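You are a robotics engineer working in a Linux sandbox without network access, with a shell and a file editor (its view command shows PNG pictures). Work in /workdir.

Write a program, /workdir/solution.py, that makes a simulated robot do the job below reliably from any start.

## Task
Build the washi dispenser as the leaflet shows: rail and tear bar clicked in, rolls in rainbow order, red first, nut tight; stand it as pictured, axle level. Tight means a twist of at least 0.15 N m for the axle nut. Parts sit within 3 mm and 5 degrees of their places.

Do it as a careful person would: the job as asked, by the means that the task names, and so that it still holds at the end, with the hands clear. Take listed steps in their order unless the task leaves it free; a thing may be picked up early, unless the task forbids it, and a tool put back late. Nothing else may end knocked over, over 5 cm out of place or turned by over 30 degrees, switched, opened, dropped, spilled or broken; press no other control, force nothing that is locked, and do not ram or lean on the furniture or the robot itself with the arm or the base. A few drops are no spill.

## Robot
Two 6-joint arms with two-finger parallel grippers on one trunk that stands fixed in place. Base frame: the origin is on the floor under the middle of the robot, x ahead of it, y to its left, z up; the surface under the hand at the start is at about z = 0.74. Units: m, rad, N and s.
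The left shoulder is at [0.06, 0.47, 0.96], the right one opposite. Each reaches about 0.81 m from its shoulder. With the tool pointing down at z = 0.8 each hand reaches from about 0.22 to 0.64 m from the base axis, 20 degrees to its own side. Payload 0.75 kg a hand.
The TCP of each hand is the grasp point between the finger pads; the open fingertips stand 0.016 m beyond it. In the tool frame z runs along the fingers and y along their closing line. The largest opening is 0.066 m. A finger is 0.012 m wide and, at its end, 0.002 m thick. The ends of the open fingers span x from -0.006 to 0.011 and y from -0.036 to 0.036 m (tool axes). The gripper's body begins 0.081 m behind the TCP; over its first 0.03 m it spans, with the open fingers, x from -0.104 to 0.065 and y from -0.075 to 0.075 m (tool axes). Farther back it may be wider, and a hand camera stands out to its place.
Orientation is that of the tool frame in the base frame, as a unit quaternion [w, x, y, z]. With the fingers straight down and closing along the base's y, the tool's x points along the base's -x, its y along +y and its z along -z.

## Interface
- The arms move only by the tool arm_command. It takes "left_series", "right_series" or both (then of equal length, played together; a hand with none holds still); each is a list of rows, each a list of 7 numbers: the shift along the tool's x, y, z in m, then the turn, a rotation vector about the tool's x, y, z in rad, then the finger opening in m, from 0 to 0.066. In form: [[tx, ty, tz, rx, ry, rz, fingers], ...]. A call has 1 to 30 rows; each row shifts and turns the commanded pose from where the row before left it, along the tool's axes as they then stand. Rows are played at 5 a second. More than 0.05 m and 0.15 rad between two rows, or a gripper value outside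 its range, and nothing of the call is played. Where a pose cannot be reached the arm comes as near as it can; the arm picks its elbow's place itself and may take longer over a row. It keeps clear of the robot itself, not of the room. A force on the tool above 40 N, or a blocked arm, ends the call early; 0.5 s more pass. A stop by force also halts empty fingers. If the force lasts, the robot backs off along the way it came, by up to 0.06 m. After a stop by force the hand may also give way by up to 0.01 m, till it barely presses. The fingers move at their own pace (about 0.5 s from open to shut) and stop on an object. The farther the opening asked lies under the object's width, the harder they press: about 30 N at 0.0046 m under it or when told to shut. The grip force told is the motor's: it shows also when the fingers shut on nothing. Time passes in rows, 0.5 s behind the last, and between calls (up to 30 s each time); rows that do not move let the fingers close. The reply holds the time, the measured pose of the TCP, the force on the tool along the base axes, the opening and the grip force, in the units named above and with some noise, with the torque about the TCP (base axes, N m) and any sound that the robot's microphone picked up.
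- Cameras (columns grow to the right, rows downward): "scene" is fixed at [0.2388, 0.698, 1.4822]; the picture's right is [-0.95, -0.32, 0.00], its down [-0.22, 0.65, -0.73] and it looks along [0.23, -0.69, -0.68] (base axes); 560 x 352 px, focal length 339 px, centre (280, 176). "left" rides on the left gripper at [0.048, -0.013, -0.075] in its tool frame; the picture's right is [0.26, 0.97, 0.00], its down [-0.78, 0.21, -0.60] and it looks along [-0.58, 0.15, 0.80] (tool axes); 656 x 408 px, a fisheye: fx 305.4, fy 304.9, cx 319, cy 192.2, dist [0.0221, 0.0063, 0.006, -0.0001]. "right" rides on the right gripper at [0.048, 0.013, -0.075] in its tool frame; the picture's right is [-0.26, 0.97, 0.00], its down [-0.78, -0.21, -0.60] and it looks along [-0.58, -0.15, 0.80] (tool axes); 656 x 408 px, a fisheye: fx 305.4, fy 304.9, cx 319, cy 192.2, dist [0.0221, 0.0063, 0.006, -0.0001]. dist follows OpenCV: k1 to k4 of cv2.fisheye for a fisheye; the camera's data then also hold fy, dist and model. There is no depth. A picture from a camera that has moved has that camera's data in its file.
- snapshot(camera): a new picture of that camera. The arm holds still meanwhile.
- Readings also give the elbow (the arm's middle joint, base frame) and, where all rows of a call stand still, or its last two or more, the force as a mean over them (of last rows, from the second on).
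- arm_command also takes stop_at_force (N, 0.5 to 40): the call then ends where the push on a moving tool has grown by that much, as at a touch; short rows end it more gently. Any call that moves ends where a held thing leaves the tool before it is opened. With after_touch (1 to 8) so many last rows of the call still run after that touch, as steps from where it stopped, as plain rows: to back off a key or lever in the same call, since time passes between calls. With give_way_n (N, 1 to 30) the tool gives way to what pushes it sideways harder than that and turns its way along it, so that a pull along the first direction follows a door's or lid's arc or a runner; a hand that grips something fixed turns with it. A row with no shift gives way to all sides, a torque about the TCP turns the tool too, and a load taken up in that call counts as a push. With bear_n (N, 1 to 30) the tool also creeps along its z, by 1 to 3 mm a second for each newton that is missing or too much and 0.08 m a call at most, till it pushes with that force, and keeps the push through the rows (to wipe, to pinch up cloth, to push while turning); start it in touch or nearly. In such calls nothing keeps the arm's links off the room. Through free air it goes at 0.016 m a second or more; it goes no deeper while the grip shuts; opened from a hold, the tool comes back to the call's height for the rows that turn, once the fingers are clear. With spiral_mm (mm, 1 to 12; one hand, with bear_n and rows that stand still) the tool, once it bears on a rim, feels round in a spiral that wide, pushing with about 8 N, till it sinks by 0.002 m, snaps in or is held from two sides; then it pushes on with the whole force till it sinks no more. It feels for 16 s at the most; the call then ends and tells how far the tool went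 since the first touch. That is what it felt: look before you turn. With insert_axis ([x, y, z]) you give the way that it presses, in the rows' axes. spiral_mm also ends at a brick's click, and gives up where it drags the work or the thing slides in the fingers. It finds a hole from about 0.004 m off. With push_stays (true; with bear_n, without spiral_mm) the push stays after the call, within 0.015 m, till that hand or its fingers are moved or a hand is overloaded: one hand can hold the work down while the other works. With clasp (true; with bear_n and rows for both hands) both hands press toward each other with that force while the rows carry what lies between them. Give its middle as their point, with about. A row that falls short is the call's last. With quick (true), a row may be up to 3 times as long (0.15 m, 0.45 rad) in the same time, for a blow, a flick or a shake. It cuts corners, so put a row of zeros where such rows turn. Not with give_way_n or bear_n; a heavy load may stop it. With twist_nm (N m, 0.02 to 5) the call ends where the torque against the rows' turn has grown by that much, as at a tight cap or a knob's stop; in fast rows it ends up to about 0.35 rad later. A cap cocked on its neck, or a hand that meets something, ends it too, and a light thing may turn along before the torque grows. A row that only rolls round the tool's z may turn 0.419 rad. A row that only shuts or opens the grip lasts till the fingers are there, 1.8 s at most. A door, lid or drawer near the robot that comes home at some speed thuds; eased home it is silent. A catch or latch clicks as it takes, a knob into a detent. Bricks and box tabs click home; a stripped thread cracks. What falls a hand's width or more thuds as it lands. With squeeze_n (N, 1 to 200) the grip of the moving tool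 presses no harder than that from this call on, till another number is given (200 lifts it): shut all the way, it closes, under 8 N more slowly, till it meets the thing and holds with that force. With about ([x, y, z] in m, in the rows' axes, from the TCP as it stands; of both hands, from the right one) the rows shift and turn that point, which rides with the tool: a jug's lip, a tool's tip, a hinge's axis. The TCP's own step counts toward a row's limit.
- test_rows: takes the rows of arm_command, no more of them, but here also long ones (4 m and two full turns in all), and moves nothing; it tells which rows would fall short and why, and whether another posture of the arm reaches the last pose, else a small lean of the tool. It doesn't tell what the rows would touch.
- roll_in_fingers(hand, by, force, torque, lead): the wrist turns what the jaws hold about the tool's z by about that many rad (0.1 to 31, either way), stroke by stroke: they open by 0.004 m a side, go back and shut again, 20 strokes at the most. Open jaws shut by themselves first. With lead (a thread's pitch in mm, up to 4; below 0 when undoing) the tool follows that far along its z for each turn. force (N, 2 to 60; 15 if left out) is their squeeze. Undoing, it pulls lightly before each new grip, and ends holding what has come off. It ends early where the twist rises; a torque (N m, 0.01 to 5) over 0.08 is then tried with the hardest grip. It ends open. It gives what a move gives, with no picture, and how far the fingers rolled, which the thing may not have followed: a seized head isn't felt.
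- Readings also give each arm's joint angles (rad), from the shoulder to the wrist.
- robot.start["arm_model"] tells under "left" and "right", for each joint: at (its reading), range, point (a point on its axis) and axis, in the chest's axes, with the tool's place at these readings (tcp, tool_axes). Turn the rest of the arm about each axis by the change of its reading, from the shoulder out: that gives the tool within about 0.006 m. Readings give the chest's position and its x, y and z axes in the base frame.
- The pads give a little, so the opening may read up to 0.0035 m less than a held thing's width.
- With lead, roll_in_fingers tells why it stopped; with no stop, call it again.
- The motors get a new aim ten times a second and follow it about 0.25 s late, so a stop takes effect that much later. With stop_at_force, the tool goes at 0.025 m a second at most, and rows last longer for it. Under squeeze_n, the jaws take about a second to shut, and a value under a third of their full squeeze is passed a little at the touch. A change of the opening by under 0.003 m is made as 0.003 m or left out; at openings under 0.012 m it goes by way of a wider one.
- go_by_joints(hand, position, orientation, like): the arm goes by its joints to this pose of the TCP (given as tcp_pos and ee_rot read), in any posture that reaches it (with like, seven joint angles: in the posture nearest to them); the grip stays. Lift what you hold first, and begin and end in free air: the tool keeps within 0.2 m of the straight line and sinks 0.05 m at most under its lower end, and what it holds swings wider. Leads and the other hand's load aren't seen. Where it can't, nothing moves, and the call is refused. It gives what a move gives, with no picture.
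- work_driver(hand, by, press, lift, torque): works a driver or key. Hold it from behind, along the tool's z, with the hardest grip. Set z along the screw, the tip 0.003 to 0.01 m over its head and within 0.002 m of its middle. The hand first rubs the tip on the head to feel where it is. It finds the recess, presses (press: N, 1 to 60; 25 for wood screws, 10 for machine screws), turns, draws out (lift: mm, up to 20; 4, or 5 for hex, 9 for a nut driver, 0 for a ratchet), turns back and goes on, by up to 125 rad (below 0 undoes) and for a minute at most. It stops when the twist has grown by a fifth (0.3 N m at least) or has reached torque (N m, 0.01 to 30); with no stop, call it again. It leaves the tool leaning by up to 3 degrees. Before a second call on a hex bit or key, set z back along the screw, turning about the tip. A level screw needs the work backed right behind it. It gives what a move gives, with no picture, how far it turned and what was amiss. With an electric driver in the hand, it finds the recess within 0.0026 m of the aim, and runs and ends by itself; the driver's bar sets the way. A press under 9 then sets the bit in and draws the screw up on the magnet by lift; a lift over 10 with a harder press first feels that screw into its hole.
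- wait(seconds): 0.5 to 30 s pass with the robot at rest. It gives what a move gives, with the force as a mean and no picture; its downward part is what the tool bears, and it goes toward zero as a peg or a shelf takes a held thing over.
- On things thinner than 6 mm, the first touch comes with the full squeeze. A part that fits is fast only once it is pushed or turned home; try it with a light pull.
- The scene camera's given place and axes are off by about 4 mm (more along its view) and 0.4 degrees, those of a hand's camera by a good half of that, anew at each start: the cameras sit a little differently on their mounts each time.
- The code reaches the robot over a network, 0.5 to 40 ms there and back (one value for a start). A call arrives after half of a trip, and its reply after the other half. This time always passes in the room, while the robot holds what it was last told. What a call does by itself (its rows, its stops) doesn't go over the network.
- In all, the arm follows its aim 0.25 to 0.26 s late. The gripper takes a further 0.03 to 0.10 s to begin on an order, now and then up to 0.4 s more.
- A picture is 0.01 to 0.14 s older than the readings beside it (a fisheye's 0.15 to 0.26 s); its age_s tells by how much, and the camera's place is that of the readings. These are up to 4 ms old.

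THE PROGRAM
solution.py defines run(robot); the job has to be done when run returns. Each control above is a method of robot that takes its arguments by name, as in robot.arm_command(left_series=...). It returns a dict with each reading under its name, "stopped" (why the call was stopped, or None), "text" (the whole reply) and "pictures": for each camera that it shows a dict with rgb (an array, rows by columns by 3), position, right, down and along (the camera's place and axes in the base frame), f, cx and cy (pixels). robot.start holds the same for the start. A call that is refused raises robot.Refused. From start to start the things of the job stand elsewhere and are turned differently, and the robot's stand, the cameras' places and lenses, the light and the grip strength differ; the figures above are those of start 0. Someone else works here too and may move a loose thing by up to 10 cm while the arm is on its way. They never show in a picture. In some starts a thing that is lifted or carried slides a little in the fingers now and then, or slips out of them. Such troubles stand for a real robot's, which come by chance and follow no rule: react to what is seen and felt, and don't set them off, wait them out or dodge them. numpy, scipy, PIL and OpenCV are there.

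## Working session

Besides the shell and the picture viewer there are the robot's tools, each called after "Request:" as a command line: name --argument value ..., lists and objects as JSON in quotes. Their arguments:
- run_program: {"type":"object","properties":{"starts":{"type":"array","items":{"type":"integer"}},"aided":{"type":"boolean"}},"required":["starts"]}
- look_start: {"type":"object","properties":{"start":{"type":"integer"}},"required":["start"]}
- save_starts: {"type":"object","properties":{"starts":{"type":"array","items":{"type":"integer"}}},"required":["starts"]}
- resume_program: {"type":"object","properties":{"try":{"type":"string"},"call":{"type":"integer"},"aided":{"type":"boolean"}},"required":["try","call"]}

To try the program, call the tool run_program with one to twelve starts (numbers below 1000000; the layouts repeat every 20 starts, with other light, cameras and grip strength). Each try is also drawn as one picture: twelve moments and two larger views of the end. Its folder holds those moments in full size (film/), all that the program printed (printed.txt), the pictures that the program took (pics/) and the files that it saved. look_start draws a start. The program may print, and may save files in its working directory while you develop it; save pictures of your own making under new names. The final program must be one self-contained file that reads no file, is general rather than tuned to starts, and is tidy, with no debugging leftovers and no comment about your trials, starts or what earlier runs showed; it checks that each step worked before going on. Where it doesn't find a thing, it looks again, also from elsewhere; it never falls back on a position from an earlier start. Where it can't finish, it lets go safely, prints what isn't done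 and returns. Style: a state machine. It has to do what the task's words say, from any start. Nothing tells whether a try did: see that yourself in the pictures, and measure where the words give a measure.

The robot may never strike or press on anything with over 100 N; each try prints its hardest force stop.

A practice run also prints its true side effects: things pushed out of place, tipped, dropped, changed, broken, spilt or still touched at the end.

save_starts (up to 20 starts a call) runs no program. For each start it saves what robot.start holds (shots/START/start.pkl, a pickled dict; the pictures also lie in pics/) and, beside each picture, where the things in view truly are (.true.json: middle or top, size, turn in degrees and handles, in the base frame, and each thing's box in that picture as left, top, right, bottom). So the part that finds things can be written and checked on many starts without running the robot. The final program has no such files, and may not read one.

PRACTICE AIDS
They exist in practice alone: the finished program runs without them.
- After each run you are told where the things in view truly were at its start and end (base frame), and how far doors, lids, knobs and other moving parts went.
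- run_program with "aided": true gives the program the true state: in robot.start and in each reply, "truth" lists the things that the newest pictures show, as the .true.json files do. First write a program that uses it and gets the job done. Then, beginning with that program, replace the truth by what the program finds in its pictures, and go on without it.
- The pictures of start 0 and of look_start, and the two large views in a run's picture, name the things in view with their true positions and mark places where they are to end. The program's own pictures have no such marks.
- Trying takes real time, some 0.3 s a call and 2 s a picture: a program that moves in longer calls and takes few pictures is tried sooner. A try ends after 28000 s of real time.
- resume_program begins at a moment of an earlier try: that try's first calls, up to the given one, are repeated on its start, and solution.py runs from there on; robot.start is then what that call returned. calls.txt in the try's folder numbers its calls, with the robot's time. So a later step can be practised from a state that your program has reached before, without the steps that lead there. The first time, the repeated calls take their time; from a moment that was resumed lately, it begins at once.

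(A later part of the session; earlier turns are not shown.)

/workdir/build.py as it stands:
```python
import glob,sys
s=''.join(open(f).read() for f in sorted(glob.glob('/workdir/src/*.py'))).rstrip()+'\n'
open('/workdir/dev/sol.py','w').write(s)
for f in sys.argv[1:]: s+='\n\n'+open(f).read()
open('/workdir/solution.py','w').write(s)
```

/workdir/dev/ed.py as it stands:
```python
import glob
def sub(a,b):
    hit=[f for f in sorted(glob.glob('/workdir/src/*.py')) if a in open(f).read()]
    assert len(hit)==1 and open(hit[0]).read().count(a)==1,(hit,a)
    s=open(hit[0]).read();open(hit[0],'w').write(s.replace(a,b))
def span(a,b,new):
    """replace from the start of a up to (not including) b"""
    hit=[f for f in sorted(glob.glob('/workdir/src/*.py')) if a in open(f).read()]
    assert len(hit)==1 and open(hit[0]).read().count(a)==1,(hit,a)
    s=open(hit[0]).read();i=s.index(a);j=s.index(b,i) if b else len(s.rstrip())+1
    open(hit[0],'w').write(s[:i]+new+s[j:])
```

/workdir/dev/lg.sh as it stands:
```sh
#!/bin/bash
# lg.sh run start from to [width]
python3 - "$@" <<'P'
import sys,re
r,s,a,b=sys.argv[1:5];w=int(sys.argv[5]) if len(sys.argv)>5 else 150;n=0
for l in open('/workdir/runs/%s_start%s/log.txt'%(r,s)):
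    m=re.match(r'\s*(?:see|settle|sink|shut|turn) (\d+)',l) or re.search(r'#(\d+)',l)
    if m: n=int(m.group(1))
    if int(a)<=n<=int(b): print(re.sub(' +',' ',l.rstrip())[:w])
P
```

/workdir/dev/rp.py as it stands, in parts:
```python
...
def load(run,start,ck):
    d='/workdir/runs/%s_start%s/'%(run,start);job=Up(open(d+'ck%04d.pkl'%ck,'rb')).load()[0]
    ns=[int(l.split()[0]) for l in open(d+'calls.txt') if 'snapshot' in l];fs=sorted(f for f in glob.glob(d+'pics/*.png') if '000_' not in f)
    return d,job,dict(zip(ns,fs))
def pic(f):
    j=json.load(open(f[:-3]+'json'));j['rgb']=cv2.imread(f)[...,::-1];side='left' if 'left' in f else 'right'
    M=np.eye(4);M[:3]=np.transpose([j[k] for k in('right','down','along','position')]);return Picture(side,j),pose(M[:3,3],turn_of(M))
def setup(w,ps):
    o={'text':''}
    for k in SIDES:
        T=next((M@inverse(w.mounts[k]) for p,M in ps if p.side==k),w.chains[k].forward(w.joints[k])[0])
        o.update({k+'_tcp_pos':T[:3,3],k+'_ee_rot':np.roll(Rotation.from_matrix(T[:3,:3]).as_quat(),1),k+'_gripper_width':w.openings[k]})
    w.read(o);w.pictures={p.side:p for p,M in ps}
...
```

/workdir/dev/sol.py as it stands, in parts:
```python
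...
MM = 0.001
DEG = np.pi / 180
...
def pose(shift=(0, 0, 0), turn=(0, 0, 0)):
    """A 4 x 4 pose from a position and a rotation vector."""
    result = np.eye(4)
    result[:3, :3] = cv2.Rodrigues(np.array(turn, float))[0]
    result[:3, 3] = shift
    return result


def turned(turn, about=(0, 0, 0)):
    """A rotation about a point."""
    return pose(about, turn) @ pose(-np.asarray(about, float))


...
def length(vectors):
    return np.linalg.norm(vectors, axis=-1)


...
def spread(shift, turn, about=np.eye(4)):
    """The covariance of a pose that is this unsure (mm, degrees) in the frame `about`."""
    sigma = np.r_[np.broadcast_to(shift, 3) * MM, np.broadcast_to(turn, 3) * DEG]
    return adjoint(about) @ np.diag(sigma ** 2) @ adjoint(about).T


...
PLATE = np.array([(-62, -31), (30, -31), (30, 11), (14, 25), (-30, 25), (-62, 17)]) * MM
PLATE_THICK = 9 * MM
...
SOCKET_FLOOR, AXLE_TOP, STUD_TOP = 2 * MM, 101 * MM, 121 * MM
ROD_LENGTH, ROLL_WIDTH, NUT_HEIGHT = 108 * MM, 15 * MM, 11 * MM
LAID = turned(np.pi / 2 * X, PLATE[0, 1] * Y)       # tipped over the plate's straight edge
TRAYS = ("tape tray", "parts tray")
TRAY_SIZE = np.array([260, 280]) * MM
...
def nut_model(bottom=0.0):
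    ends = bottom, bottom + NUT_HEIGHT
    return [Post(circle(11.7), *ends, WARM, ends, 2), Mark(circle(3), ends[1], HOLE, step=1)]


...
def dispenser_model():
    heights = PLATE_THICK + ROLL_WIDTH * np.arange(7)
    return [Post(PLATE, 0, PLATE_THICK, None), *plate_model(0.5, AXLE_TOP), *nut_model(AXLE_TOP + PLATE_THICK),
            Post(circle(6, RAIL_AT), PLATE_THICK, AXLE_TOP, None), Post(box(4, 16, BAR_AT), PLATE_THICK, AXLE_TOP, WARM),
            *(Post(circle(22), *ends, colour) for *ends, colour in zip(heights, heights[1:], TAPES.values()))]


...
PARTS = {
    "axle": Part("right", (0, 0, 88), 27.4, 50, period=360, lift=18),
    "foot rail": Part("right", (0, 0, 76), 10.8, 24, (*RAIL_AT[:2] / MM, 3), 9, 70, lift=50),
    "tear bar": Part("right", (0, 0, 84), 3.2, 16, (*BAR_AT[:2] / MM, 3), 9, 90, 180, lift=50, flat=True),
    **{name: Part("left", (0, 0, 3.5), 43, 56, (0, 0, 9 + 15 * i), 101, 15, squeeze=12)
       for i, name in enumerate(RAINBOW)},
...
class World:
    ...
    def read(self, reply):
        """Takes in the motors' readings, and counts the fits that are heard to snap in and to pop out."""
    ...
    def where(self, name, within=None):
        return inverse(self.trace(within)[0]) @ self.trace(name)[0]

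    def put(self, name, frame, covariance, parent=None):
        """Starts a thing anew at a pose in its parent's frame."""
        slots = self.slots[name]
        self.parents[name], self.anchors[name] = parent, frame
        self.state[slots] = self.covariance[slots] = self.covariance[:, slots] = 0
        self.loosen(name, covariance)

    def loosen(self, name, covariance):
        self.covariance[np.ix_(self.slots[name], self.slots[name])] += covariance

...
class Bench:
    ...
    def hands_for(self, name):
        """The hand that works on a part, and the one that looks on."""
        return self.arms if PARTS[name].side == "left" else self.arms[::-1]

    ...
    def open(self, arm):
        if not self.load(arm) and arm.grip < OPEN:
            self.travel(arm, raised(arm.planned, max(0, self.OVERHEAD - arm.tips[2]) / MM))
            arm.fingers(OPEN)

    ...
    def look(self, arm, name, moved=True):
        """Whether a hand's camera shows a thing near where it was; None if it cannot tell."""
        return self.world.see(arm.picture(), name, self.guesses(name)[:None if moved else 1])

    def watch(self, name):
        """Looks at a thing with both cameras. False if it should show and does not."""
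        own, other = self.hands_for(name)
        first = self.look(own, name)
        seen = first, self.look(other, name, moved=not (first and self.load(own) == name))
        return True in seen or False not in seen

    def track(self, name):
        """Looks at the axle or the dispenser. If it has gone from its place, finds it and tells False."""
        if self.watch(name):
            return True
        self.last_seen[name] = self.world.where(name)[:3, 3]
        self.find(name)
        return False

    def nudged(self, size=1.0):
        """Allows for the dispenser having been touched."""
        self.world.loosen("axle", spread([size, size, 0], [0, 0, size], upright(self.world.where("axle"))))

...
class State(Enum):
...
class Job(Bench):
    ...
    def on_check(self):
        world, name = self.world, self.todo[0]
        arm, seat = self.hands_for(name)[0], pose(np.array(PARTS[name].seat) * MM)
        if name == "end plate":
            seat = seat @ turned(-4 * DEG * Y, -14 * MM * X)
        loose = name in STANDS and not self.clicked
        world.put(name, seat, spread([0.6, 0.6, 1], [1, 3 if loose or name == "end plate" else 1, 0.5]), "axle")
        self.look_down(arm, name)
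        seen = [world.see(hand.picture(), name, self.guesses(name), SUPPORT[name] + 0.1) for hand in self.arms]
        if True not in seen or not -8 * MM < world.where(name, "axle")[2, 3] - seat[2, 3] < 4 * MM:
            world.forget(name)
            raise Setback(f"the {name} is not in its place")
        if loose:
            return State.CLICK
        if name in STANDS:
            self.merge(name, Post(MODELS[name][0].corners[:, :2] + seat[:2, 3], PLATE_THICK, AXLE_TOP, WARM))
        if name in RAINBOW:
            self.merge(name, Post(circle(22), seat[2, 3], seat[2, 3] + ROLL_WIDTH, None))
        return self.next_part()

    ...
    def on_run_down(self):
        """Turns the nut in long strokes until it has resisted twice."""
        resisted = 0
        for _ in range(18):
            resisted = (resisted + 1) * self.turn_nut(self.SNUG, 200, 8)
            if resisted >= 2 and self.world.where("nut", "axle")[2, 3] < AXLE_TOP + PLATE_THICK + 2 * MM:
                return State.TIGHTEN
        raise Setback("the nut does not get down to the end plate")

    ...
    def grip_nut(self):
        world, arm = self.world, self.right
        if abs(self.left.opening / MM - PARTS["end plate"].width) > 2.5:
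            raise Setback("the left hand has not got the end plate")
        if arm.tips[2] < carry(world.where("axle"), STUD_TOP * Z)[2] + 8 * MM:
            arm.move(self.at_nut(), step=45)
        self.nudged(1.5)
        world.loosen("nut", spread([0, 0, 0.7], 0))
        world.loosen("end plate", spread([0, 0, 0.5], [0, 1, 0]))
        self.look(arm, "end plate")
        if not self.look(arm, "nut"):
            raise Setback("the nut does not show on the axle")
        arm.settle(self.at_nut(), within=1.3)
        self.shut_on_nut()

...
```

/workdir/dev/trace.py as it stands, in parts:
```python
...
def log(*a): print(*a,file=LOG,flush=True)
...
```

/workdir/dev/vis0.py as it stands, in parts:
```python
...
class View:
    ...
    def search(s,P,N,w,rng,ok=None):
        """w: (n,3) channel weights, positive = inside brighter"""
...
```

```bash
cd /workdir; cat dev/mj.py; python3 dev/mj.py 045 2 0.6 - 32:v0532_r_endplate 32:v0539_r_endplate 32:v0539_r_nut 32:v0574_r_nut; dev/lg.sh 045 32 603 720 150 | grep -v "settle\|shut" | head -60
```

```text
import sys,glob,cv2,numpy as np
# usage: mj.py dir cols scale x0,y0,x1,y1(in 1x px or -) patterns...
d,cols,sc,box=sys.argv[1],int(sys.argv[2]),float(sys.argv[3]),sys.argv[4]
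ims=[]
for pat in sys.argv[5:]:
    for f in sorted(glob.glob(f'/workdir/runs/{d}*/{pat}*' if ':' not in pat else f'/workdir/runs/{d}_start'+pat.replace(':','/')+'*')):
        im=cv2.imread(f)
        if im is None: continue
        k=2 if f.endswith('jpg') else 1
        if box!='-':
            b=[int(v)*k for v in box.split(',')];im=im[b[1]:b[3],b[0]:b[2]]
        im=cv2.resize(im,None,fx=sc/k,fy=sc/k,interpolation=cv2.INTER_AREA if sc<k else cv2.INTER_CUBIC)
        if ims: im=cv2.resize(im,ims[0].shape[1::-1])
        cv2.putText(im,f.split('_start')[1][:-4],(3,12),0,.42,(0,255,255),1);ims.append(im)
while len(ims)%cols: ims.append(ims[0]*0)
cv2.imwrite('/workdir/view/a.png',np.vstack([np.hstack(ims[i:i+cols]) for i in range(0,len(ims),cols)]))
 turn 603 (0.09, 200, 8) True by 6 40.3 [-0.13, 0.12, -0.18] [2.4, 5.3, 2.3] [0.36, -0.043] yaw 11.0 tilt 0 z [0.85, 0.861]
SETBACK #603 the nut does not get down to the end plate [] @ on_run_down
STATE #603 RECOVER [] clock 946 real 1845 cpu 36
STATE #613 HOLD [] clock 962 real 1873 cpu 36
 see 615 r axle True 55/0.93/2.4 g0 [361.9 -43.9 739.8][ 0.1 -0.2 -45.4] [0.347, -0.034] yaw -46.0 tilt 0 z [0.74, 0.861]
 see 616 l axle True 170/0.74/0.8 g0 [362. -43.7 739.8][ 0.1 -0.2 -45.5] [0.347, -0.034] yaw -46.0 tilt 0 z [0.74, 0.861]
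STATE #626 RUN_DOWN [] clock 984 real 1909 cpu 37
 see 627 r end plate True 53/0.81/1.0 g0 a [ -1.4 -2.8 108.6][ 1.4 -2.2 0.1] [0.346, -0.034] yaw -45.0 tilt 1 z [0.841, 0.85]
 see 627 r nut True 40/0.73/2.1 g1 a [ 0. -0. 112.][-3.5 -3.9 0.2] [0.36, -0.044] yaw 11.0 tilt 1 z [0.85, 0.861]
 #632 TEXT ['stopped in row 3 (right hand): the torque grew by the amount asked']
 turn 633 (0.09, 200, 8) True by 7 39.7 [0.06, -0.01, -0.16] [2.2, 2.8, 1.7] [0.36, -0.043] yaw 11.0 tilt 0 z [0.85, 0.861]
 see 635 r end plate True 52/0.70/1.1 g0 a [ -1.4 -2.8 108.9][ 1.3 -1.8 0.1] [0.346, -0.033] yaw -45.0 tilt 0 z [0.841, 0.85]
 see 635 r nut True 41/0.67/3.8 g0 a [ 0.2 0.2 113. ][-3.5 -2.4 0.2] [0.36, -0.043] yaw 11.0 tilt 0 z [0.85, 0.861]
 #638 TEXT ['stopped in row 3 (right hand): the torque grew by the amount asked']
 turn 639 (0.09, 200, 8) True by 6 40.3 [-0.13, 0.08, -0.13] [3.7, 6.4, 4.7] [0.36, -0.043] yaw 11.0 tilt 0 z [0.85, 0.861]
 see 641 r end plate True 51/0.76/0.8 g0 a [ -1.5 -2.9 108.7][ 1.1 -2.4 0.2] [0.346, -0.034] yaw -45.0 tilt 0 z [0.841, 0.85]
 see 641 r nut True 40/0.61/1.0 g0 a [ 0.1 0.2 112.6][-3.8 -2.5 0.2] [0.36, -0.043] yaw 11.0 tilt 0 z [0.85, 0.861]
 #645 TEXT ['stopped in row 3 (right hand): the torque grew by the amount asked']
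 turn 646 (0.09, 200, 8) True by 6 39.7 [-0.04, 0.03, -0.17] [2.5, 6.6, 1.9] [0.359, -0.044] yaw 11.0 tilt 0 z [0.85, 0.861]
 see 648 r end plate True 50/0.72/1.0 g0 a [ -1.4 -2.9 108.3][ 1. -2. 0.2] [0.345, -0.034] yaw -45.0 tilt 0 z [0.841, 0.85]
 see 648 r nut True 40/0.66/0.7 g0 a [ 0.2 0.1 112.5][-3.9 -2.6 0.2] [0.359, -0.044] yaw 11.0 tilt 0 z [0.85, 0.861]
 #652 TEXT ['stopped in row 3 (right hand): the torque grew by the amount asked']
 turn 653 (0.09, 200, 8) True by 7 39.7 [-0.1, -0.03, -0.1] [2.9, 5.0, 2.7] [0.359, -0.043] yaw 11.0 tilt 0 z [0.85, 0.861]
 see 655 r end plate True 51/0.73/0.3 g0 a [ -1.4 -2.9 108.4][ 0.9 -1.9 0.2] [0.345, -0.034] yaw -45.0 tilt 0 z [0.841, 0.85]
 see 655 r nut True 41/0.62/0.9 g0 a [ 0.2 0.1 112.8][-4. -2.6 0.2] [0.359, -0.043] yaw 11.0 tilt 0 z [0.85, 0.861]
 #658 TEXT ['stopped in row 3 (right hand): the torque grew by the amount asked']
 turn 659 (0.09, 200, 8) True by 8 40.3 [-0.13, 0.07, -0.11] [0.5, 2.1, 0.4] [0.359, -0.043] yaw 11.0 tilt 0 z [0.85, 0.861]
 see 661 r end plate True 50/0.72/0.4 g0 a [ -1.5 -2.9 108.5][ 0.8 -2. 0.2] [0.345, -0.034] yaw -45.0 tilt 0 z [0.841, 0.85]
 see 661 r nut True 40/0.73/0.4 g0 a [ 0.3 0. 112.8][-3.9 -2.6 0.2] [0.359, -0.043] yaw 11.0 tilt 0 z [0.85, 0.861]
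 #665 TEXT ['stopped in row 3 (right hand): the torque grew by the amount asked']
 turn 666 (0.09, 200, 8) True by 8 39.7 [0.08, 0.04, -0.17] [2.4, 4.0, 1.3] [0.358, -0.043] yaw 10.0 tilt 0 z [0.85, 0.861]
 see 668 r end plate True 51/0.71/0.7 g0 a [ -1.5 -2.9 108.8][ 0.8 -2.2 0.2] [0.344, -0.034] yaw -45.0 tilt 0 z [0.841, 0.85]
 see 668 r nut True 40/0.68/0.6 g0 a [ 0.3 0. 113.1][-4. -2.4 0.1] [0.358, -0.043] yaw 10.0 tilt 0 z [0.85, 0.861]
 #672 TEXT ['stopped in row 3 (right hand): the torque grew by the amount asked']
 turn 673 (0.09, 200, 8) True by 9 40.3 [-0.08, 0.03, -0.19] [3.6, 5.6, 2.6] [0.358, -0.043] yaw 8.0 tilt 0 z [0.85, 0.861]
 see 675 r end plate True 52/0.68/0.6 g0 a [ -1.5 -2.9 109.1][ 0.8 -2.2 0.3] [0.344, -0.034] yaw -45.0 tilt 0 z [0.841, 0.85]
 see 675 r nut True 41/0.78/1.4 g0 a [ 0.3 0.1 113.4][-4.2 -2.3 0.1] [0.358, -0.043] yaw 8.0 tilt 0 z [0.85, 0.861]
 #679 TEXT ['stopped in row 4 (right hand): the torque grew by the amount asked']
 turn 680 (0.09, 200, 8) True by 12 40.3 [-0.11, 0.03, -0.12] [0.3, 1.6, 1.7] [0.358, -0.043] yaw 8.0 tilt 0 z [0.85, 0.861]
 see 682 r end plate True 51/0.69/0.3 g0 a [ -1.6 -3. 109.1][ 0.8 -2.4 0.3] [0.344, -0.034] yaw -45.0 tilt 0 z [0.841, 0.85]
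 see 682 r nut True 41/0.80/0.6 g0 a [ 0.4 0.1 113.6][-4.1 -2.3 0.1] [0.358, -0.043] yaw 8.0 tilt 0 z [0.85, 0.861]
 TRUTH moved #685 axle [0.345, -0.034, 0.8] -45.0 -> [0.353, -0.029] yaw -44.0 tilt 0 z [0.74, 0.861]
 #685 TEXT ['stopped in row 14 (right hand): the held thing left the tool']
 TRUTH moved #686 axle [0.353, -0.029, 0.801] -44.0 -> [0.349, -0.031] yaw -45.0 tilt 0 z [0.74, 0.861]
 turn 686 (0.09, 200, 8) True by 106 39.7 [-0.11, 0.07, -0.06] [0.8, 1.0, 2.2] [0.363, -0.04] yaw 6.0 tilt 0 z [0.85, 0.861]
 see 688 r end plate True 53/0.60/3.0 g0 a [ -1.7 -2.9 110.3][ 0.9 -1.3 0.3] [0.349, -0.031] yaw -44.0 tilt 0 z [0.841, 0.85]
 see 688 r nut True 40/0.57/2.3 g1 a [ 0.6 0.8 115.5][-5.1 0.9 0. ] [0.363, -0.04] yaw 6.0 tilt 0 z [0.85, 0.861]
 TRUTH moved #691 axle [0.349, -0.032, 0.801] -45.0 -> [0.359, -0.025] yaw -43.0 tilt 1 z [0.74, 0.862]
 #691 TEXT ['stopped in row 6 (right hand): the held thing left the tool']
 turn 692 (0.09, 200, 8) True by 45 40.0 [-0.09, 0.09, 0.0] [2.6, 5.4, 5.3] [0.374, -0.033] yaw 8.0 tilt 1 z [0.85, 0.862]
 TRUTH moved #693 axle [0.359, -0.025, 0.801] -43.0 -> [0.354, -0.028] yaw -44.0 tilt 1 z [0.74, 0.862]
 see 694 r end plate True 56/0.57/3.5 g1 a [ -1.8 -2.9 115.6][ 1.3 -2.8 0.3] [0.354, -0.027] yaw -43.0 tilt 1 z [0.841, 0.851]
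 see 694 r nut False 39/0.33/2.7 g1 a [ 0.6 0.8 115.6][-5.1 0.9 0. ] [0.368, -0.036] yaw 7.0 tilt 1 z [0.85, 0.861]
SETBACK #694 the nut does not show on the axle [] @ grip_nut < turn_nut < on_run_down
STATE #694 RECOVER [] clock 1073 real 2183 cpu 39
STATE #704 HOLD [] clock 1090 real 2222 cpu 39
 see 706 r axle True 56/0.93/2.8 g0 [365.9 -40.5 739.8][ 0.1 -0.2 -43.9] [0.351, -0.03] yaw -44.0 tilt 0 z [0.74, 0.861]
 see 707 l axle True 174/0.68/1.1 g0 [366. -40.2 739.8][ 0.1 -0.2 -44. ] [0.351, -0.03] yaw -44.0 tilt 0 z [0.74, 0.861]
 TRUTH moved #716 axle [0.351, -0.03, 0.8] -44.0 -> [0.364, -0.024] yaw -52.0 tilt 0 z [0.74, 0.861]
STATE #719 RUN_DOWN [] clock 1116 real 2260 cpu 40
```

View /workdir/view/a.png

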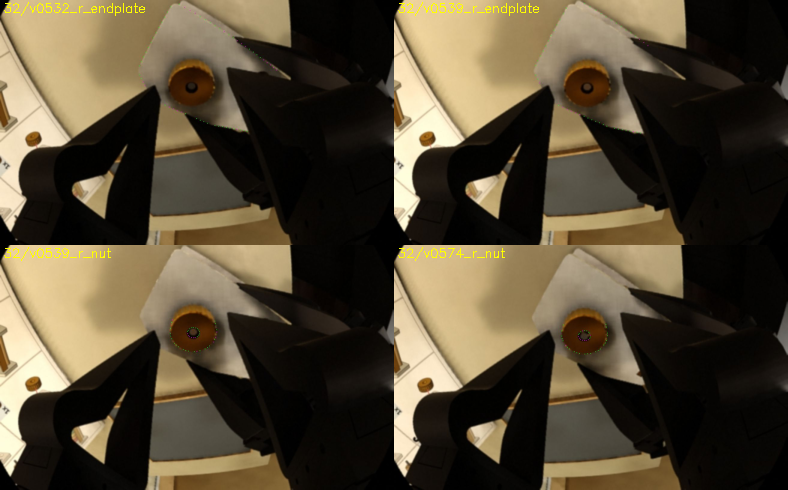

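```bash
cd /workdir; dev/lg.sh 045 44 328 350 150 | grep -v "settle\|shut"; dev/lg.sh 045 44 395 402 150;  python3 dev/mj.py 045 2 0.8 - 44:v0349_l_blue 44:v0349_r_blue 44:v0\[34\]\[09\]\[0789\]_?_blue
```

```text
 see 328 r axle True 194/0.74/1.4 g0 [396.2 -28.5 740. ][ 0. -0.1 -51.3] [0.384, -0.018] yaw -52.0 tilt 0 z [0.74, 0.861]
 see 329 l axle True 48/0.69/2.2 g0 [396.4 -29.3 740. ][ 0. -0.1 -51.3] [0.384, -0.018] yaw -52.0 tilt 0 z [0.74, 0.861]
 see 329 l blue True 70/0.95/2.2 g0 l [ 0.9 -0.8 18.6][ -21.7 -163.6 2.7]
 see 329 r blue True 24/0.86/1.7 g0 l [ 1.2 -0.8 18.6][ -21.7 -163.8 2.9]
 see 331 r axle True 194/0.74/0.4 g0 [396.7 -29.3 740. ][ 0. -0.1 -51.4] [0.384, -0.018] yaw -52.0 tilt 0 z [0.74, 0.861]
 see 332 l axle True 52/0.70/1.1 g0 [396.8 -29.4 740. ][ 0. -0.1 -51.4] [0.384, -0.018] yaw -52.0 tilt 0 z [0.74, 0.861]
 see 332 l blue True 70/0.95/0.8 g0 l [ 0.8 -0.9 18.6][ -21.8 -163.8 2.5]
 see 332 r blue True 20/0.83/0.6 g0 l [ 0.7 -0.9 18.7][ -21.7 -163.9 2.7]
 see 338 r axle True 180/0.72/0.8 g0 [397. -29.5 740. ][ 0. -0.1 -51.4] [0.384, -0.018] yaw -52.0 tilt 0 z [0.74, 0.861]
 see 339 l axle True 79/0.58/1.7 g0 [397.2 -29.7 740. ][ 0. -0.1 -51.6] [0.384, -0.018] yaw -52.0 tilt 0 z [0.74, 0.861]
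 see 339 l blue True 70/0.95/0.3 g0 l [ 0.7 -0.8 18.9][ -21.8 -163.9 2.7]
 see 339 r blue True 19/0.83/0.6 g0 l [ 0.5 -0.8 19. ][ -21.8 -163.9 2.9]
 sink 341 l [-0.6 0.7 -8.6] 2 [0.5, -1.4, 3.3]
STATE #345 CHECK ['blue'] clock 462 real 711 cpu 24
 see 348 r axle True 184/0.78/0.6 g0 [397. -29.5 740. ][ 0. -0.1 -51.6] [0.383, -0.018] yaw -52.0 tilt 0 z [0.74, 0.861]
 see 349 l axle True 203/0.59/2.4 g1 [391.8 -23.6 740. ][ 0. -0.1 -51.4] [0.383, -0.018] yaw -52.0 tilt 0 z [0.74, 0.861]
 see 349 l blue True 26/0.87/3.8 g1 a [-0.1 -0. 60.8][-0.1 2.6 0. ] [0.396, -0.029] yaw -87.0 tilt 0 z [0.809, 0.824]
 see 349 r blue False 31/0.26/3.7 g1 a [-0.1 -0. 60.8][-0.1 2.6 0. ] [0.396, -0.029] yaw -87.0 tilt 0 z [0.809, 0.824]
SETBACK #349 the blue is not in its place [] @ on_check
STATE #349 RECOVER ['blue'] clock 464 real 719 cpu 24
SETBACK #395 the blue is nowhere to be seen [] @ find < fetch < on_fetch
STATE #395 RECOVER ['blue'] clock 536 real 823 cpu 27
STATE #400 CHECK ['blue'] clock 544 real 830 cpu 27
 see 402 r axle True 184/0.79/1.8 g1 [396.9 -28.5 740. ][ 0. -0.1 -51.4] [0.383, -0.018] yaw -52.0 tilt 0 z [0.74, 0.861]
```

View /workdir/view/a.png

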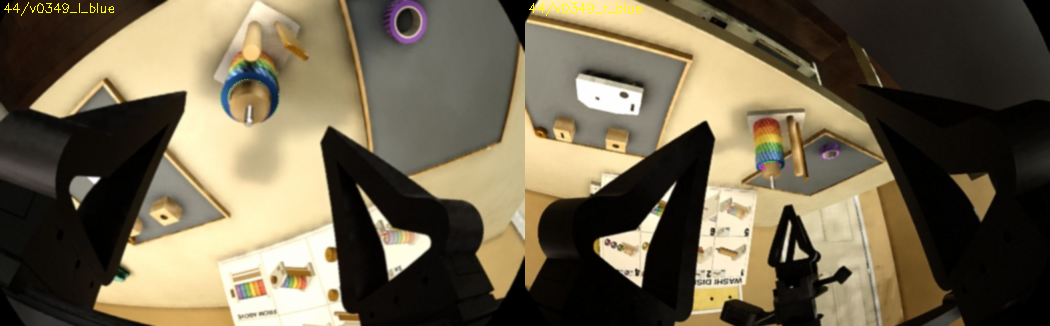

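```bash
cd /workdir; grep " l axle" runs/045_start44/log.txt | sed -n '14,48p' | cut -c1-125; python3 dev/mj.py 045 3 2.2 240,0,420,180 44:v0349_l_axle 44:v0403_l_axle 44:v0339_l_axle
```

```text
  see 193 l axle True 93/0.92/1.1 g0  [394.9 -30.1 740.1][  0.   -0.1 -52.2] [0.382, -0.018] yaw -52.0 tilt 0 z [0.74, 0.861]
  see 201 l axle True 105/0.85/1.4 g0  [395.  -30.4 740.1][  0.   -0.1 -52.3] [0.382, -0.018] yaw -52.0 tilt 0 z [0.74, 0.861
  see 211 l axle True 247/0.68/3.8 g0  [394.7 -30.3 740.1][  0.   -0.1 -52.2] [0.383, -0.019] yaw -52.0 tilt 0 z [0.74, 0.861
  see 225 l axle True 80/0.62/1.4 g1  [396.  -31.2 740.1][  0.   -0.1 -52.1] [0.383, -0.019] yaw -52.0 tilt 0 z [0.74, 0.861]
  see 228 l axle True 83/0.55/1.6 g0  [396.1 -31.1 740.1][  0.   -0.1 -52.3] [0.383, -0.019] yaw -52.0 tilt 0 z [0.74, 0.861]
  see 232 l axle True 97/0.58/1.8 g0  [396.2 -31.4 740.1][  0.   -0.1 -52.3] [0.383, -0.019] yaw -52.0 tilt 0 z [0.74, 0.861]
  see 242 l axle True 235/0.70/2.0 g0  [395.9 -30.9 740. ][  0.   -0.1 -51.5] [0.384, -0.019] yaw -52.0 tilt 0 z [0.74, 0.861
  see 256 l axle True 70/0.58/1.4 g0  [396.5 -30.9 740. ][  0.   -0.1 -51.5] [0.384, -0.019] yaw -52.0 tilt 0 z [0.74, 0.861]
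  see 259 l axle True 66/0.53/1.5 g0  [396.9 -31.1 740. ][  0.   -0.1 -51.5] [0.384, -0.019] yaw -52.0 tilt 0 z [0.74, 0.861]
  see 268 l axle True 81/0.48/1.4 g0  [397.1 -31.2 740. ][  0.   -0.1 -51.8] [0.384, -0.019] yaw -52.0 tilt 0 z [0.74, 0.861]
  see 278 l axle False 225/0.48/1.8 g1  [397. -31. 740.][  0.   -0.1 -52. ] [0.384, -0.019] yaw -52.0 tilt 0 z [0.74, 0.861]
  see 293 l axle False 56/0.48/0.7 g1  [396.9 -30.7 740. ][  0.   -0.1 -52.1] [0.384, -0.019] yaw -52.0 tilt 0 z [0.74, 0.861
  see 296 l axle True 53/0.54/1.3 g0  [397.3 -31.2 740. ][  0.   -0.1 -52. ] [0.384, -0.019] yaw -52.0 tilt 0 z [0.74, 0.861]
  see 302 l axle True 68/0.51/0.8 g0  [397.3 -31.3 740. ][  0.   -0.1 -52.1] [0.384, -0.019] yaw -52.0 tilt 0 z [0.74, 0.861]
  see 313 l axle True 215/0.57/4.9 g0  [395.7 -28.2 740. ][  0.   -0.1 -51.2] [0.384, -0.018] yaw -52.0 tilt 0 z [0.74, 0.861
  see 329 l axle True 48/0.69/2.2 g0  [396.4 -29.3 740. ][  0.   -0.1 -51.3] [0.384, -0.018] yaw -52.0 tilt 0 z [0.74, 0.861]
  see 332 l axle True 52/0.70/1.1 g0  [396.8 -29.4 740. ][  0.   -0.1 -51.4] [0.384, -0.018] yaw -52.0 tilt 0 z [0.74, 0.861]
  see 339 l axle True 79/0.58/1.7 g0  [397.2 -29.7 740. ][  0.   -0.1 -51.6] [0.384, -0.018] yaw -52.0 tilt 0 z [0.74, 0.861]
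  see 349 l axle True 203/0.59/2.4 g1  [391.8 -23.6 740. ][  0.   -0.1 -51.4] [0.383, -0.018] yaw -52.0 tilt 0 z [0.74, 0.861
  see 403 l axle True 204/0.74/1.5 g0  [396.  -29.1 740. ][  0.   -0.1 -51.4] [0.383, -0.018] yaw -52.0 tilt 0 z [0.74, 0.861
  see 418 l axle True 36/0.70/1.0 g0  [396.7 -29.1 740. ][  0.   -0.1 -51.6] [0.383, -0.018] yaw -52.0 tilt 0 z [0.74, 0.861]
  see 421 l axle True 35/0.72/1.4 g0  [397.1 -29.4 739.9][  0.   -0.1 -51.6] [0.383, -0.018] yaw -52.0 tilt 0 z [0.74, 0.861]
  see 426 l axle True 57/0.56/1.2 g0  [397.2 -29.5 739.9][  0.   -0.1 -51.8] [0.383, -0.018] yaw -52.0 tilt 0 z [0.74, 0.861]
  see 436 l axle False 191/0.55/2.4 g1  [397.2 -29.5 739.9][  0.   -0.1 -51.7] [0.384, -0.017] yaw -51.0 tilt 0 z [0.74, 0.86
  see 440 l axle True 203/0.78/0.8 g0  [398.1 -27.8 740. ][  0.   -0.1 -51.3] [0.384, -0.017] yaw -51.0 tilt 0 z [0.74, 0.861
  see 461 l axle True 211/0.77/0.9 g0  [397.9 -28.  739.9][  0.   -0.1 -51.4] [0.384, -0.017] yaw -51.0 tilt 0 z [0.74, 0.861
  see 464 l axle True 211/0.78/0.6 g0  [398.2 -28.1 739.9][  0.   -0.1 -51.3] [0.384, -0.017] yaw -51.0 tilt 0 z [0.74, 0.861
  see 469 l axle True 198/0.78/0.9 g0  [398.2 -28.2 739.9][  0.   -0.1 -51.4] [0.384, -0.017] yaw -51.0 tilt 0 z [0.74, 0.861
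  see 478 l axle True 197/0.78/0.7 g0  [398.1 -28.2 739.9][  0.1  -0.1 -51.4] [0.384, -0.017] yaw -51.0 tilt 0 z [0.74, 0.861
  see 495 l axle True 182/0.72/1.4 g0  [397.8 -28.4 739.9][  0.1  -0.1 -50.9] [0.383, -0.018] yaw -51.0 tilt 0 z [0.74, 0.861
  see 514 l axle True 182/0.78/0.8 g0  [397.7 -28.5 739.9][  0.1  -0.1 -50.7] [0.383, -0.018] yaw -51.0 tilt 0 z [0.74, 0.861
  see 517 l axle True 182/0.75/0.5 g0  [397.6 -28.3 739.9][  0.1  -0.1 -50.7] [0.383, -0.018] yaw -51.0 tilt 0 z [0.74, 0.861
  see 522 l axle True 182/0.77/0.7 g0  [397.5 -28.5 739.9][  0.1  -0.1 -50.8] [0.383, -0.018] yaw -51.0 tilt 0 z [0.74, 0.861
  see 533 l axle True 182/0.70/1.2 g0  [398.1 -28.  739.9][  0.1  -0.1 -49.7] [0.384, -0.017] yaw -49.0 tilt 0 z [0.74, 0.861
  see 536 l axle True 182/0.70/0.5 g0  [398.5 -27.7 739.9][  0.1  -0.1 -49.5] [0.384, -0.017] yaw -49.0 tilt 0 z [0.74, 0.861
```

View /workdir/view/a.png

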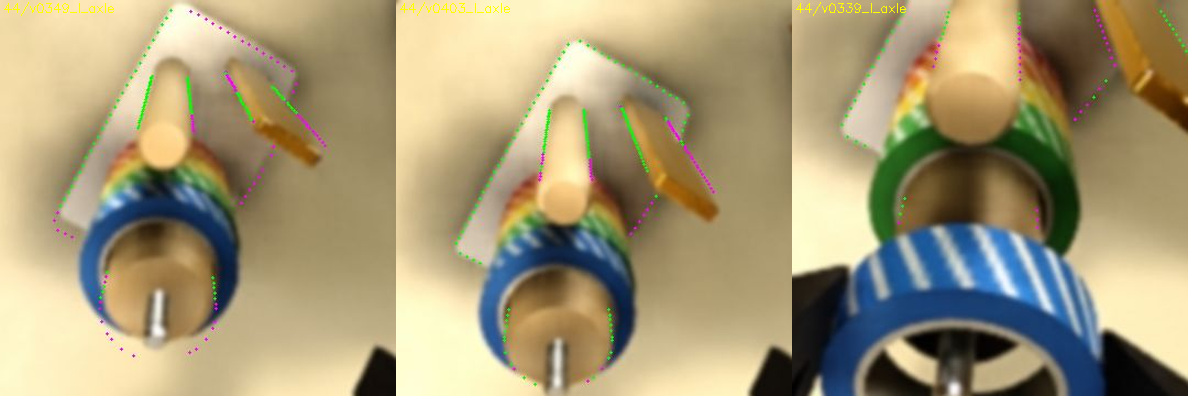

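```bash
cd /workdir; for s in 47 34; do awk '/STATE #[0-9]+ FIT \[.foot/{f=1} /STATE #[0-9]+ PLACE_BASE \[.tear/{f=0} f' runs/045_start$s/log.txt | grep -v "settle" | sed 's/  */ /g; s/tilt 0 z .*//' | cut -c1-120; done | awk '/sink/||/l foot/||/r axle/||/STATE/||/r foot/' | head -80
```

```text
STATE #80 FIT ['foot rail'] clock 135 real 182 cpu 6
 see 82 r axle True 153/0.96/2.2 g0 [328.8 -30.8 740. ][ -0. -0. -58.4] [0.316, -0.02] yaw -58.0 
 see 83 r foot rail True 73/0.69/0.5 g0 r [ 1.7 -1.5 92. ][-151. 96. -0.9] 
 see 83 l foot rail True 63/0.55/1.3 g0 r [ 2. -2. 91.3][-150.7 95.7 -0.7] 
 see 85 r axle True 116/0.97/1.9 g0 [328.3 -31.2 740. ][ -0. -0. -58.3] [0.316, -0.02] yaw -58.0 
 see 86 r foot rail True 73/0.81/0.5 g0 r [ 2. -1.4 91.2][-150.9 95.8 -1.1] 
 see 86 l foot rail True 62/0.45/0.8 g0 r [ 1.5 -1.8 90.9][-150.5 95.6 -1.4] 
 see 92 r axle True 119/0.97/1.7 g0 [328.1 -31.4 740. ][ -0. -0. -58.3] [0.316, -0.02] yaw -58.0 
 see 93 r foot rail True 73/0.88/0.7 g0 r [ 2.1 -1.3 90.9][-150.9 95.9 -1.2] 
 see 93 l foot rail True 64/0.51/1.3 g0 r [ 2.5 -0.7 91.1][-151.2 96.2 -1.4] 
 sink 96 r [-0.3 -0.5 0.6] 3 [-3.3, -6.0, 4.5]
 see 100 r axle True 91/0.96/1.3 g0 [327.7 -31.8 740. ][ -0. -0. -58.2] [0.316, -0.02] yaw -58.0 
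 see 101 r foot rail True 74/0.82/2.1 g0 r [ 1.3 -0.6 91.7][-151. 96.2 -2. ] 
 see 101 l foot rail True 63/0.52/1.5 g0 r [ 1.9 0.3 92.1][-151.7 96.6 -2. ] 
 sink 104 r [-1. -0.8 -0.8] 3 [-0.5, -2.0, 5.0]
 see 108 r axle True 89/0.96/0.6 g0 [327.5 -31.9 740. ][ -0. -0. -58.2] [0.316, -0.02] yaw -58.0 
 see 109 r foot rail True 73/0.82/0.9 g0 r [ 2.4 -0.2 92.2][-151.3 97.1 -1.2] 
 see 109 l foot rail True 63/0.60/1.8 g0 r [ 2. 1.1 92.6][151.2 -96.7 2.3] 
 sink 112 r [ 0.1 -1.8 -1.4] 3 [0.5, -0.4, 6.1]
 see 118 r axle True 94/0.96/1.4 g0 [327.2 -32.4 740. ][ -0. -0. -58.2] [0.316, -0.02] yaw -58.0 
 see 119 r foot rail True 74/0.83/2.2 g0 r [ 3.4 -0.1 92.4][150.5 -98.3 0.5] 
 see 119 l foot rail True 62/0.59/2.1 g0 r [ 3.3 1.4 93. ][149.9 -97.3 1.3] 
 sink 122 r [-0.1 -0.7 -1.9] 3 [0.6, -1.5, 6.0]
 see 126 r axle True 102/0.95/0.9 g0 [327.5 -32.1 740.1][ -0. -0.1 -58.3] [0.316, -0.02] yaw -58.0 
 see 127 r foot rail True 73/0.81/2.6 g0 r [ 1.2 -1. 91.8][-150.4 97. -1.7] 
 see 127 l foot rail True 61/0.58/1.4 g0 r [ 1.2 -2. 91.5][-149.7 96.8 -1.3] 
 sink 130 r [-0.1 -0.4 -1.6] 3 [1.0, -1.0, 5.1]
 see 134 r axle True 87/0.96/0.7 g0 [327.3 -31.9 740.1][ -0. -0.1 -58. ] [0.315, -0.02] yaw -58.0 
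 see 135 r foot rail True 73/0.87/1.8 g0 r [ 1.3 -1.1 90.7][-149.8 97.1 -2.1] 
 see 135 l foot rail True 62/0.61/2.0 g0 r [ 2. -0.1 91.4][-151. 97.1 -1.8] 
 sink 138 r [-0.1 0.1 -0.2] 3 [-1.5, -3.4, 5.5]
 see 142 r axle True 90/0.96/0.4 g0 [327.3 -32.1 740.1][ -0. -0.1 -57.9] [0.315, -0.02] yaw -58.0 
 see 143 r foot rail True 73/0.83/1.6 g0 r [ 0.8 -1.2 91.6][-150.3 96.4 -2.2] 
 see 143 l foot rail True 62/0.47/1.5 g0 r [ 1. -0.1 92. ][-151.1 96.6 -2.5] 
 sink 148 r [-0.1 0.4 -7.1] 5 [0.6, -0.5, 8.1]
STATE #156 CHECK ['foot rail'] clock 222 real 327 cpu 10
 see 159 r axle True 161/0.97/1.7 g0 [326. -32.6 740.1][ -0. -0.1 -57.3] [0.313, -0.021] yaw -57.0 
 see 160 l foot rail True 81/0.49/0.6 g0 a [-38. -19.4 2.6][-0.2 -0.3 -0. ] [0.288, -0.011] yaw -106.0 
 see 160 r foot rail True 79/0.78/1.4 g0 a [-37.8 -19.3 2.1][ 0.1 -0.1 -0. ] [0.288, -0.011] yaw -106.0 
STATE #75 FIT ['foot rail'] clock 115 real 165 cpu 6
 see 77 r axle True 151/0.97/0.3 g0 [344.6 -31. 740. ][ 0. -0. -58.1] [0.335, -0.018] yaw -58.0 
 see 78 r foot rail True 74/0.63/0.7 g0 r [ 4. -1.4 93. ][-162.4 76.5 -0.3] 
 see 78 l foot rail True 67/0.63/1.1 g0 r [ 4.2 -1.8 92.6][-162. 76.5 -0.1] 
 see 80 r axle True 119/0.97/0.8 g0 [345. -30.6 740. ][ 0. -0. -58.1] [0.335, -0.018] yaw -58.0 
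 see 81 r foot rail True 74/0.74/0.6 g0 r [ 4.1 -1.4 92.7][-162.2 76.6 -0.3] 
 see 81 l foot rail True 67/0.48/1.1 g0 r [ 3.7 -1.9 92.4][-161.6 76.6 -0.6] 
 see 85 r axle True 117/0.97/1.2 g0 [345. -30.4 740. ][ 0. -0. -58.1] [0.335, -0.018] yaw -58.0 
 see 86 r foot rail True 74/0.82/0.8 g0 r [ 4.3 -1.2 92.5][-162.1 76.8 -0.4] 
 see 86 l foot rail True 67/0.61/0.6 g0 r [ 4.4 -1.7 92.3][-161.8 76.8 -0.1] 
 sink 89 r [ 1.4 -1.4 -0.1] 3 [-0.5, -4.1, 5.1]
 see 93 r axle True 104/0.96/0.5 g0 [345. -30.3 740. ][ 0. -0. -58.] [0.335, -0.018] yaw -58.0 
 see 94 r foot rail True 75/0.80/1.8 g0 r [ 5.9 -0.5 93. ][161.9 -77.8 -0.9] 
 see 94 l foot rail True 67/0.63/2.2 g0 r [ 5.8 1. 93.5][161.2 -76.9 -0.1] 
 sink 97 r [-0.4 -2.3 -1.5] 3 [-2.9, -7.2, 5.8]
 see 103 r axle True 102/0.96/0.4 g0 [345.1 -30.2 740. ][ 0. -0. -58.1] [0.335, -0.018] yaw -58.0 
 see 104 r foot rail True 74/0.82/2.0 g0 r [ 4.8 -1.3 92.8][-162.3 77. 0.4] 
 see 104 l foot rail True 65/0.59/1.1 g0 r [ 4.9 -2.1 92.6][-161.7 77.1 0.6] 
 sink 107 r [-2.1 0.3 -0.5] 3 [-1.6, -4.0, 3.6]
 see 113 r axle True 95/0.96/0.6 g0 [345.2 -30.1 740. ][ 0. -0. -58.1] [0.335, -0.018] yaw -58.0 
 see 114 r foot rail True 75/0.76/1.4 g0 r [ 4.2 -0.7 92.6][-162.2 77.6 -0.6] 
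 see 114 l foot rail True 66/0.63/2.5 g0 r [ 5.2 0.8 93.3][161.3 -77.5 0.2] 
 sink 117 r [ 0.1 -1.3 -1.3] 3 [-2.8, -6.3, 3.5]
 see 122 r axle True 98/0.96/0.4 g0 [345.3 -30. 740.1][ -0. -0. -58.1] [0.335, -0.018] yaw -58.0 
 see 123 r foot rail True 74/0.81/1.6 g0 r [ 4.1 -0.9 92.8][-161.8 78.4 -0.5] 
 see 123 l foot rail True 66/0.46/1.4 g0 r [ 4.5 0.1 93.1][161.6 -78.2 0.5] 
 sink 126 r [-0.4 -1.8 -1.2] 3 [-3.6, -7.7, 7.1]
 see 132 r axle True 101/0.96/0.7 g0 [345.3 -29.9 740.1][ -0. -0. -58.2] [0.335, -0.018] yaw -58.0 
 see 133 r foot rail True 74/0.86/1.8 g0 r [ 5.1 -1.8 92.8][-161.7 77.9 0.9] 
 see 133 l foot rail True 66/0.51/1.8 g0 r [ 5.9 -0.7 93.2][161.9 -77.7 -1.1] 
 sink 138 r [-0.9 -0.4 -7.2] 5 [-3.2, -6.9, 7.2]
STATE #146 CHECK ['foot rail'] clock 199 real 301 cpu 10
 see 149 r axle True 160/0.98/1.9 g0 [344.8 -30.2 740.1][ 0. -0. -56.7] [0.335, -0.019] yaw -57.0 
 see 150 l foot rail True 81/0.56/0.9 g0 a [-38. -19.5 2.3][-0.2 -0.5 0. ] [0.309, -0.01] yaw -116.0 
 see 150 r foot rail True 79/0.75/1.0 g0 a [-37.6 -19.5 1.9][-0.1 -0.2 0. ] [0.309, -0.01] yaw -116.0 
```

```bash
cd /workdir; python3 - <<'EOF'
import glob,re,collections
n=collections.Counter()
for d in sorted(glob.glob('runs/0[2-4]*')):
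    try: L=open(d+'/log.txt').read().split('\n')
    except: continue
    if 'resumed' in L[0]: continue
    st='';seen=set()
    for i,l in enumerate(L):
        if l.startswith('STATE'):
            st=' '.join(l.split('clock')[0].split()[2:])
            if st.startswith(('FIT','MAKE','LAY')) and st not in seen: seen.add(st);n[st]+=1
        if 'left the tool' in l and 'TEXT' in l and not st.startswith(('RUN','TIGHT')): print(d[5:],st,l.strip()[:110])
print(n)
EOF
```

```text
031_start11 LAY_DOWN [] #642 TEXT ['stopped in row 18 (right hand): the held thing left the tool; the commanded pose is now the measur
031_start13 FETCH ['nut'] #462 TEXT ['stopped in row 7 (right hand): the held thing left the tool; the commanded pose is now the measure
031_start3 PLACE_BASE ['foot rail'] #56 TEXT ['stopped in row 7 (right hand): the held thing left the tool; the commanded pose is now the measured
034_start16 PLACE_BASE ['foot rail'] #69 TEXT ['stopped in row 17 (right hand): the held thing left the tool']
035_start14 LAY_DOWN [] #641 TEXT ['stopped in row 16 (right hand): the held thing left the tool']
035_start15 RECOVER ['nut'] #472 TEXT ['stopped in row 1 (right hand): the held thing left the tool']
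Counter({"FIT ['foot rail']": 65, "FIT ['tear bar']": 63, "FIT ['end plate']": 57, "FIT ['nut']": 53, "FIT ['red']": 49, "FIT ['orange']": 48, "FIT ['yellow']": 46, "FIT ['green']": 46, "FIT ['blue']": 46, "FIT ['purple']": 46, 'LAY_DOWN []': 40, 'MAKE_ROOM []': 40})
```

```bash
cd /workdir/dev; python3 - <<'EOF'
from ed import *
span('''        """Looks at a thing with both cameras. False''','''    def track(''','''        """Looks at a thing with both cameras. False if it should show and does not."""
        own, other = self.hands_for(name)
        first, place = self.look(own, name), self.world.where(name)[:3, 3]
        seen = first, self.look(other, name, moved=not (first and self.load(own) == name))
        if first and length(self.world.where(name)[:3, 3] - place) > 3 * MM:
            self.look(own, name)
        return True in seen or False not in seen

''')
sub('''LAID = turned(np.pi / 2 * X, PLATE[0, 1] * Y)       # tipped over the plate's straight edge
''','''NUT_HOME, PITCH = AXLE_TOP + PLATE_THICK, 1 * MM
LAID = turned(np.pi / 2 * X, PLATE[0, 1] * Y)       # tipped over the plate's straight edge
DROOPING = pose(AXLE_TOP * Z) @ turned(-4 * DEG * Y, -14 * MM * X)      # the end plate, while it is loose
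''')
sub('''        arm, seat = self.hands_for(name)[0], pose(np.array(PARTS[name].seat) * MM)
        if name == "end plate":
            seat = seat @ turned(-4 * DEG * Y, -14 * MM * X)
''','''        arm, seat = self.hands_for(name)[0], DROOPING if name == "end plate" else pose(np.array(PARTS[name].seat) * MM)
''')
sub('''*nut_model(AXLE_TOP + PLATE_THICK),''','''*nut_model(NUT_HOME),''')
sub('''            if resisted >= 2 and self.world.where("nut", "axle")[2, 3] < AXLE_TOP + PLATE_THICK + 2 * MM:
                return State.TIGHTEN
''','''            height = self.world.where("nut", "axle")[2, 3]
            if resisted >= 2 and height < NUT_HOME + 2.5 * MM:
                return State.TIGHTEN
            height -= 0 if resisted else PITCH * 200 / 360
            self.world.put("nut", pose(max(height, NUT_HOME) * Z), spread([0.2, 0.2, 0.7], 0.5), "axle")
''')
sub('''        world.loosen("nut", spread([0, 0, 0.7], 0))
        world.loosen("end plate", spread([0, 0, 0.5], [0, 1, 0]))
        self.look(arm, "end plate")
''','''        world.put("end plate", DROOPING, spread([0.4, 0.4, 0.7], [0.5, 3, 0.3]), "axle")
        self.look(arm, "end plate", moved=False)
''')
EOF
cd ..; python3 build.py; cd dev; cat > d12.py <<'EOF'
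# replay the looks of RUN_DOWN
from rp import *
run=sys.argv[1]
for st in sys.argv[2:]:
    L=open('/workdir/runs/%s_start%s/log.txt'%(run,st)).read();m=re.search(r'STATE #(\d+) RUN_DOWN(.*?)STATE',L,re.S)
    d,job,P=load(run,st,int(m[1]));w=job.world;out=[];Q['out']=[]
    for k in re.finditer(r'see (\d+) r nut .*\] \[(.*?)\] yaw \S+ tilt \d+ z \[(.*?),.*\n(?:.*\n)*?  turn \d+ \S+ \S+ \S+ (\w+)',m[2]):
        setup(w,[pic(P[int(k[1])])]);job.nudged(1.5)
        w.put("end plate", DROOPING, spread([0.4, 0.4, 0.7], [0.5, 3, 0.3]), "axle");a=job.look(job.right,'end plate',moved=False);b=job.look(job.right,'nut')
        h=w.where('nut','axle')[2,3];e=w.where('nut')[:3,3]-[*map(float,k[2].split(',')),float(k[3])]
        out.append('%s%.1f/%.1f'%('' if a and b else '%d%d!'%(a,b),h/MM-110,length(e[:2])/MM))
        h-=0 if k[4]=='True' else PITCH*200/360
        w.put("nut", pose(max(h, NUT_HOME) * Z), spread([0.2, 0.2, 0.7], 0.5), "axle")
    print(st,*out)
EOF
python3 d12.py 045 32 33 34 35 37 38 39 41 42 44 47 56
```

```text
32 6.0/1.6 5.7/2.4 5.2/1.7 4.5/3.4 4.1/1.4 3.6/1.7 3.0/2.0 2.7/2.4 2.0/2.4 1.3/1.6 0.7/1.7 -0.1/1.9 0.6/2.2 0.3/1.8 0.6/2.1 0.5/2.2 0.6/2.1 0.3/1.8
33 5.8/0.4 5.0/1.1 4.6/0.9 4.1/0.9 3.0/0.1 2.5/0.5 2.0/0.6 1.7/0.3 1.8/0.5 0.7/0.4 0.2/0.3 0.3/0.7 0.3/0.6
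34 5.8/1.0 5.4/1.6 4.7/0.8 4.5/1.4 3.8/1.0 3.1/2.1 2.8/1.2 2.6/2.0 1.5/1.4 1.0/1.3 0.6/1.2 0.4/1.3 0.8/2.3
35 5.9/1.1 5.4/0.9 4.9/1.4 4.4/1.9 3.9/1.6 3.4/1.1 3.2/1.2 2.8/1.4 1.9/1.8 1.5/1.5 0.9/1.5 0.7/1.7 1.1/1.2
37 6.1/0.5 5.6/0.8 5.1/1.2 4.5/1.0 3.9/1.0 3.3/0.9 2.8/0.7 2.2/0.7 1.6/0.9 1.2/1.1 0.7/0.1 0.6/0.6 0.9/1.2
38 6.2/1.4 5.7/1.3 5.1/1.8 4.9/1.2 4.7/1.5 3.7/0.6 2.8/1.4 2.0/0.6 1.7/1.4 1.9/1.7 1.5/1.4 1.0/1.2 1.1/1.5
39 5.6/2.5 5.6/3.5 5.2/3.3 4.5/3.4 3.8/2.8 3.3/2.8 2.5/3.0 2.1/3.1 1.4/3.2 1.2/2.5 0.6/2.5 0.4/3.1 0.6/3.0
41 6.1/1.2 5.5/1.1 4.9/1.1 4.5/0.4 3.7/1.5 3.3/1.4 2.8/0.6 2.6/0.9 1.8/1.1 1.3/1.2 1.1/1.3 0.5/1.0 0.7/1.0
42 6.1/1.2 5.6/0.8 4.9/1.1 4.4/1.4 3.7/1.7 3.0/1.2 2.6/1.3 2.3/1.4 1.8/1.5 1.4/1.7 0.9/0.9 0.7/1.5 0.7/1.1
44 6.2/2.1 5.5/2.2 5.1/2.2 4.4/2.2 3.9/2.0 2.8/2.5 2.4/1.7 2.1/1.8 1.7/1.6 1.2/2.1 0.8/1.9 0.5/2.0 0.8/2.2
47 5.5/1.9 5.2/2.7 4.7/1.8 4.2/2.4 3.8/2.7 3.2/2.0 2.9/2.4 2.3/2.4 1.8/2.6 1.4/1.8 0.8/2.4 0.5/2.4 0.5/2.3
56 5.8/1.2 5.5/1.8 5.0/1.8 4.3/2.9 3.7/2.0 3.1/2.5 2.8/2.1 2.4/2.0 2.0/2.2 1.5/2.3 0.9/1.9 0.4/1.7 0.4/1.7
```

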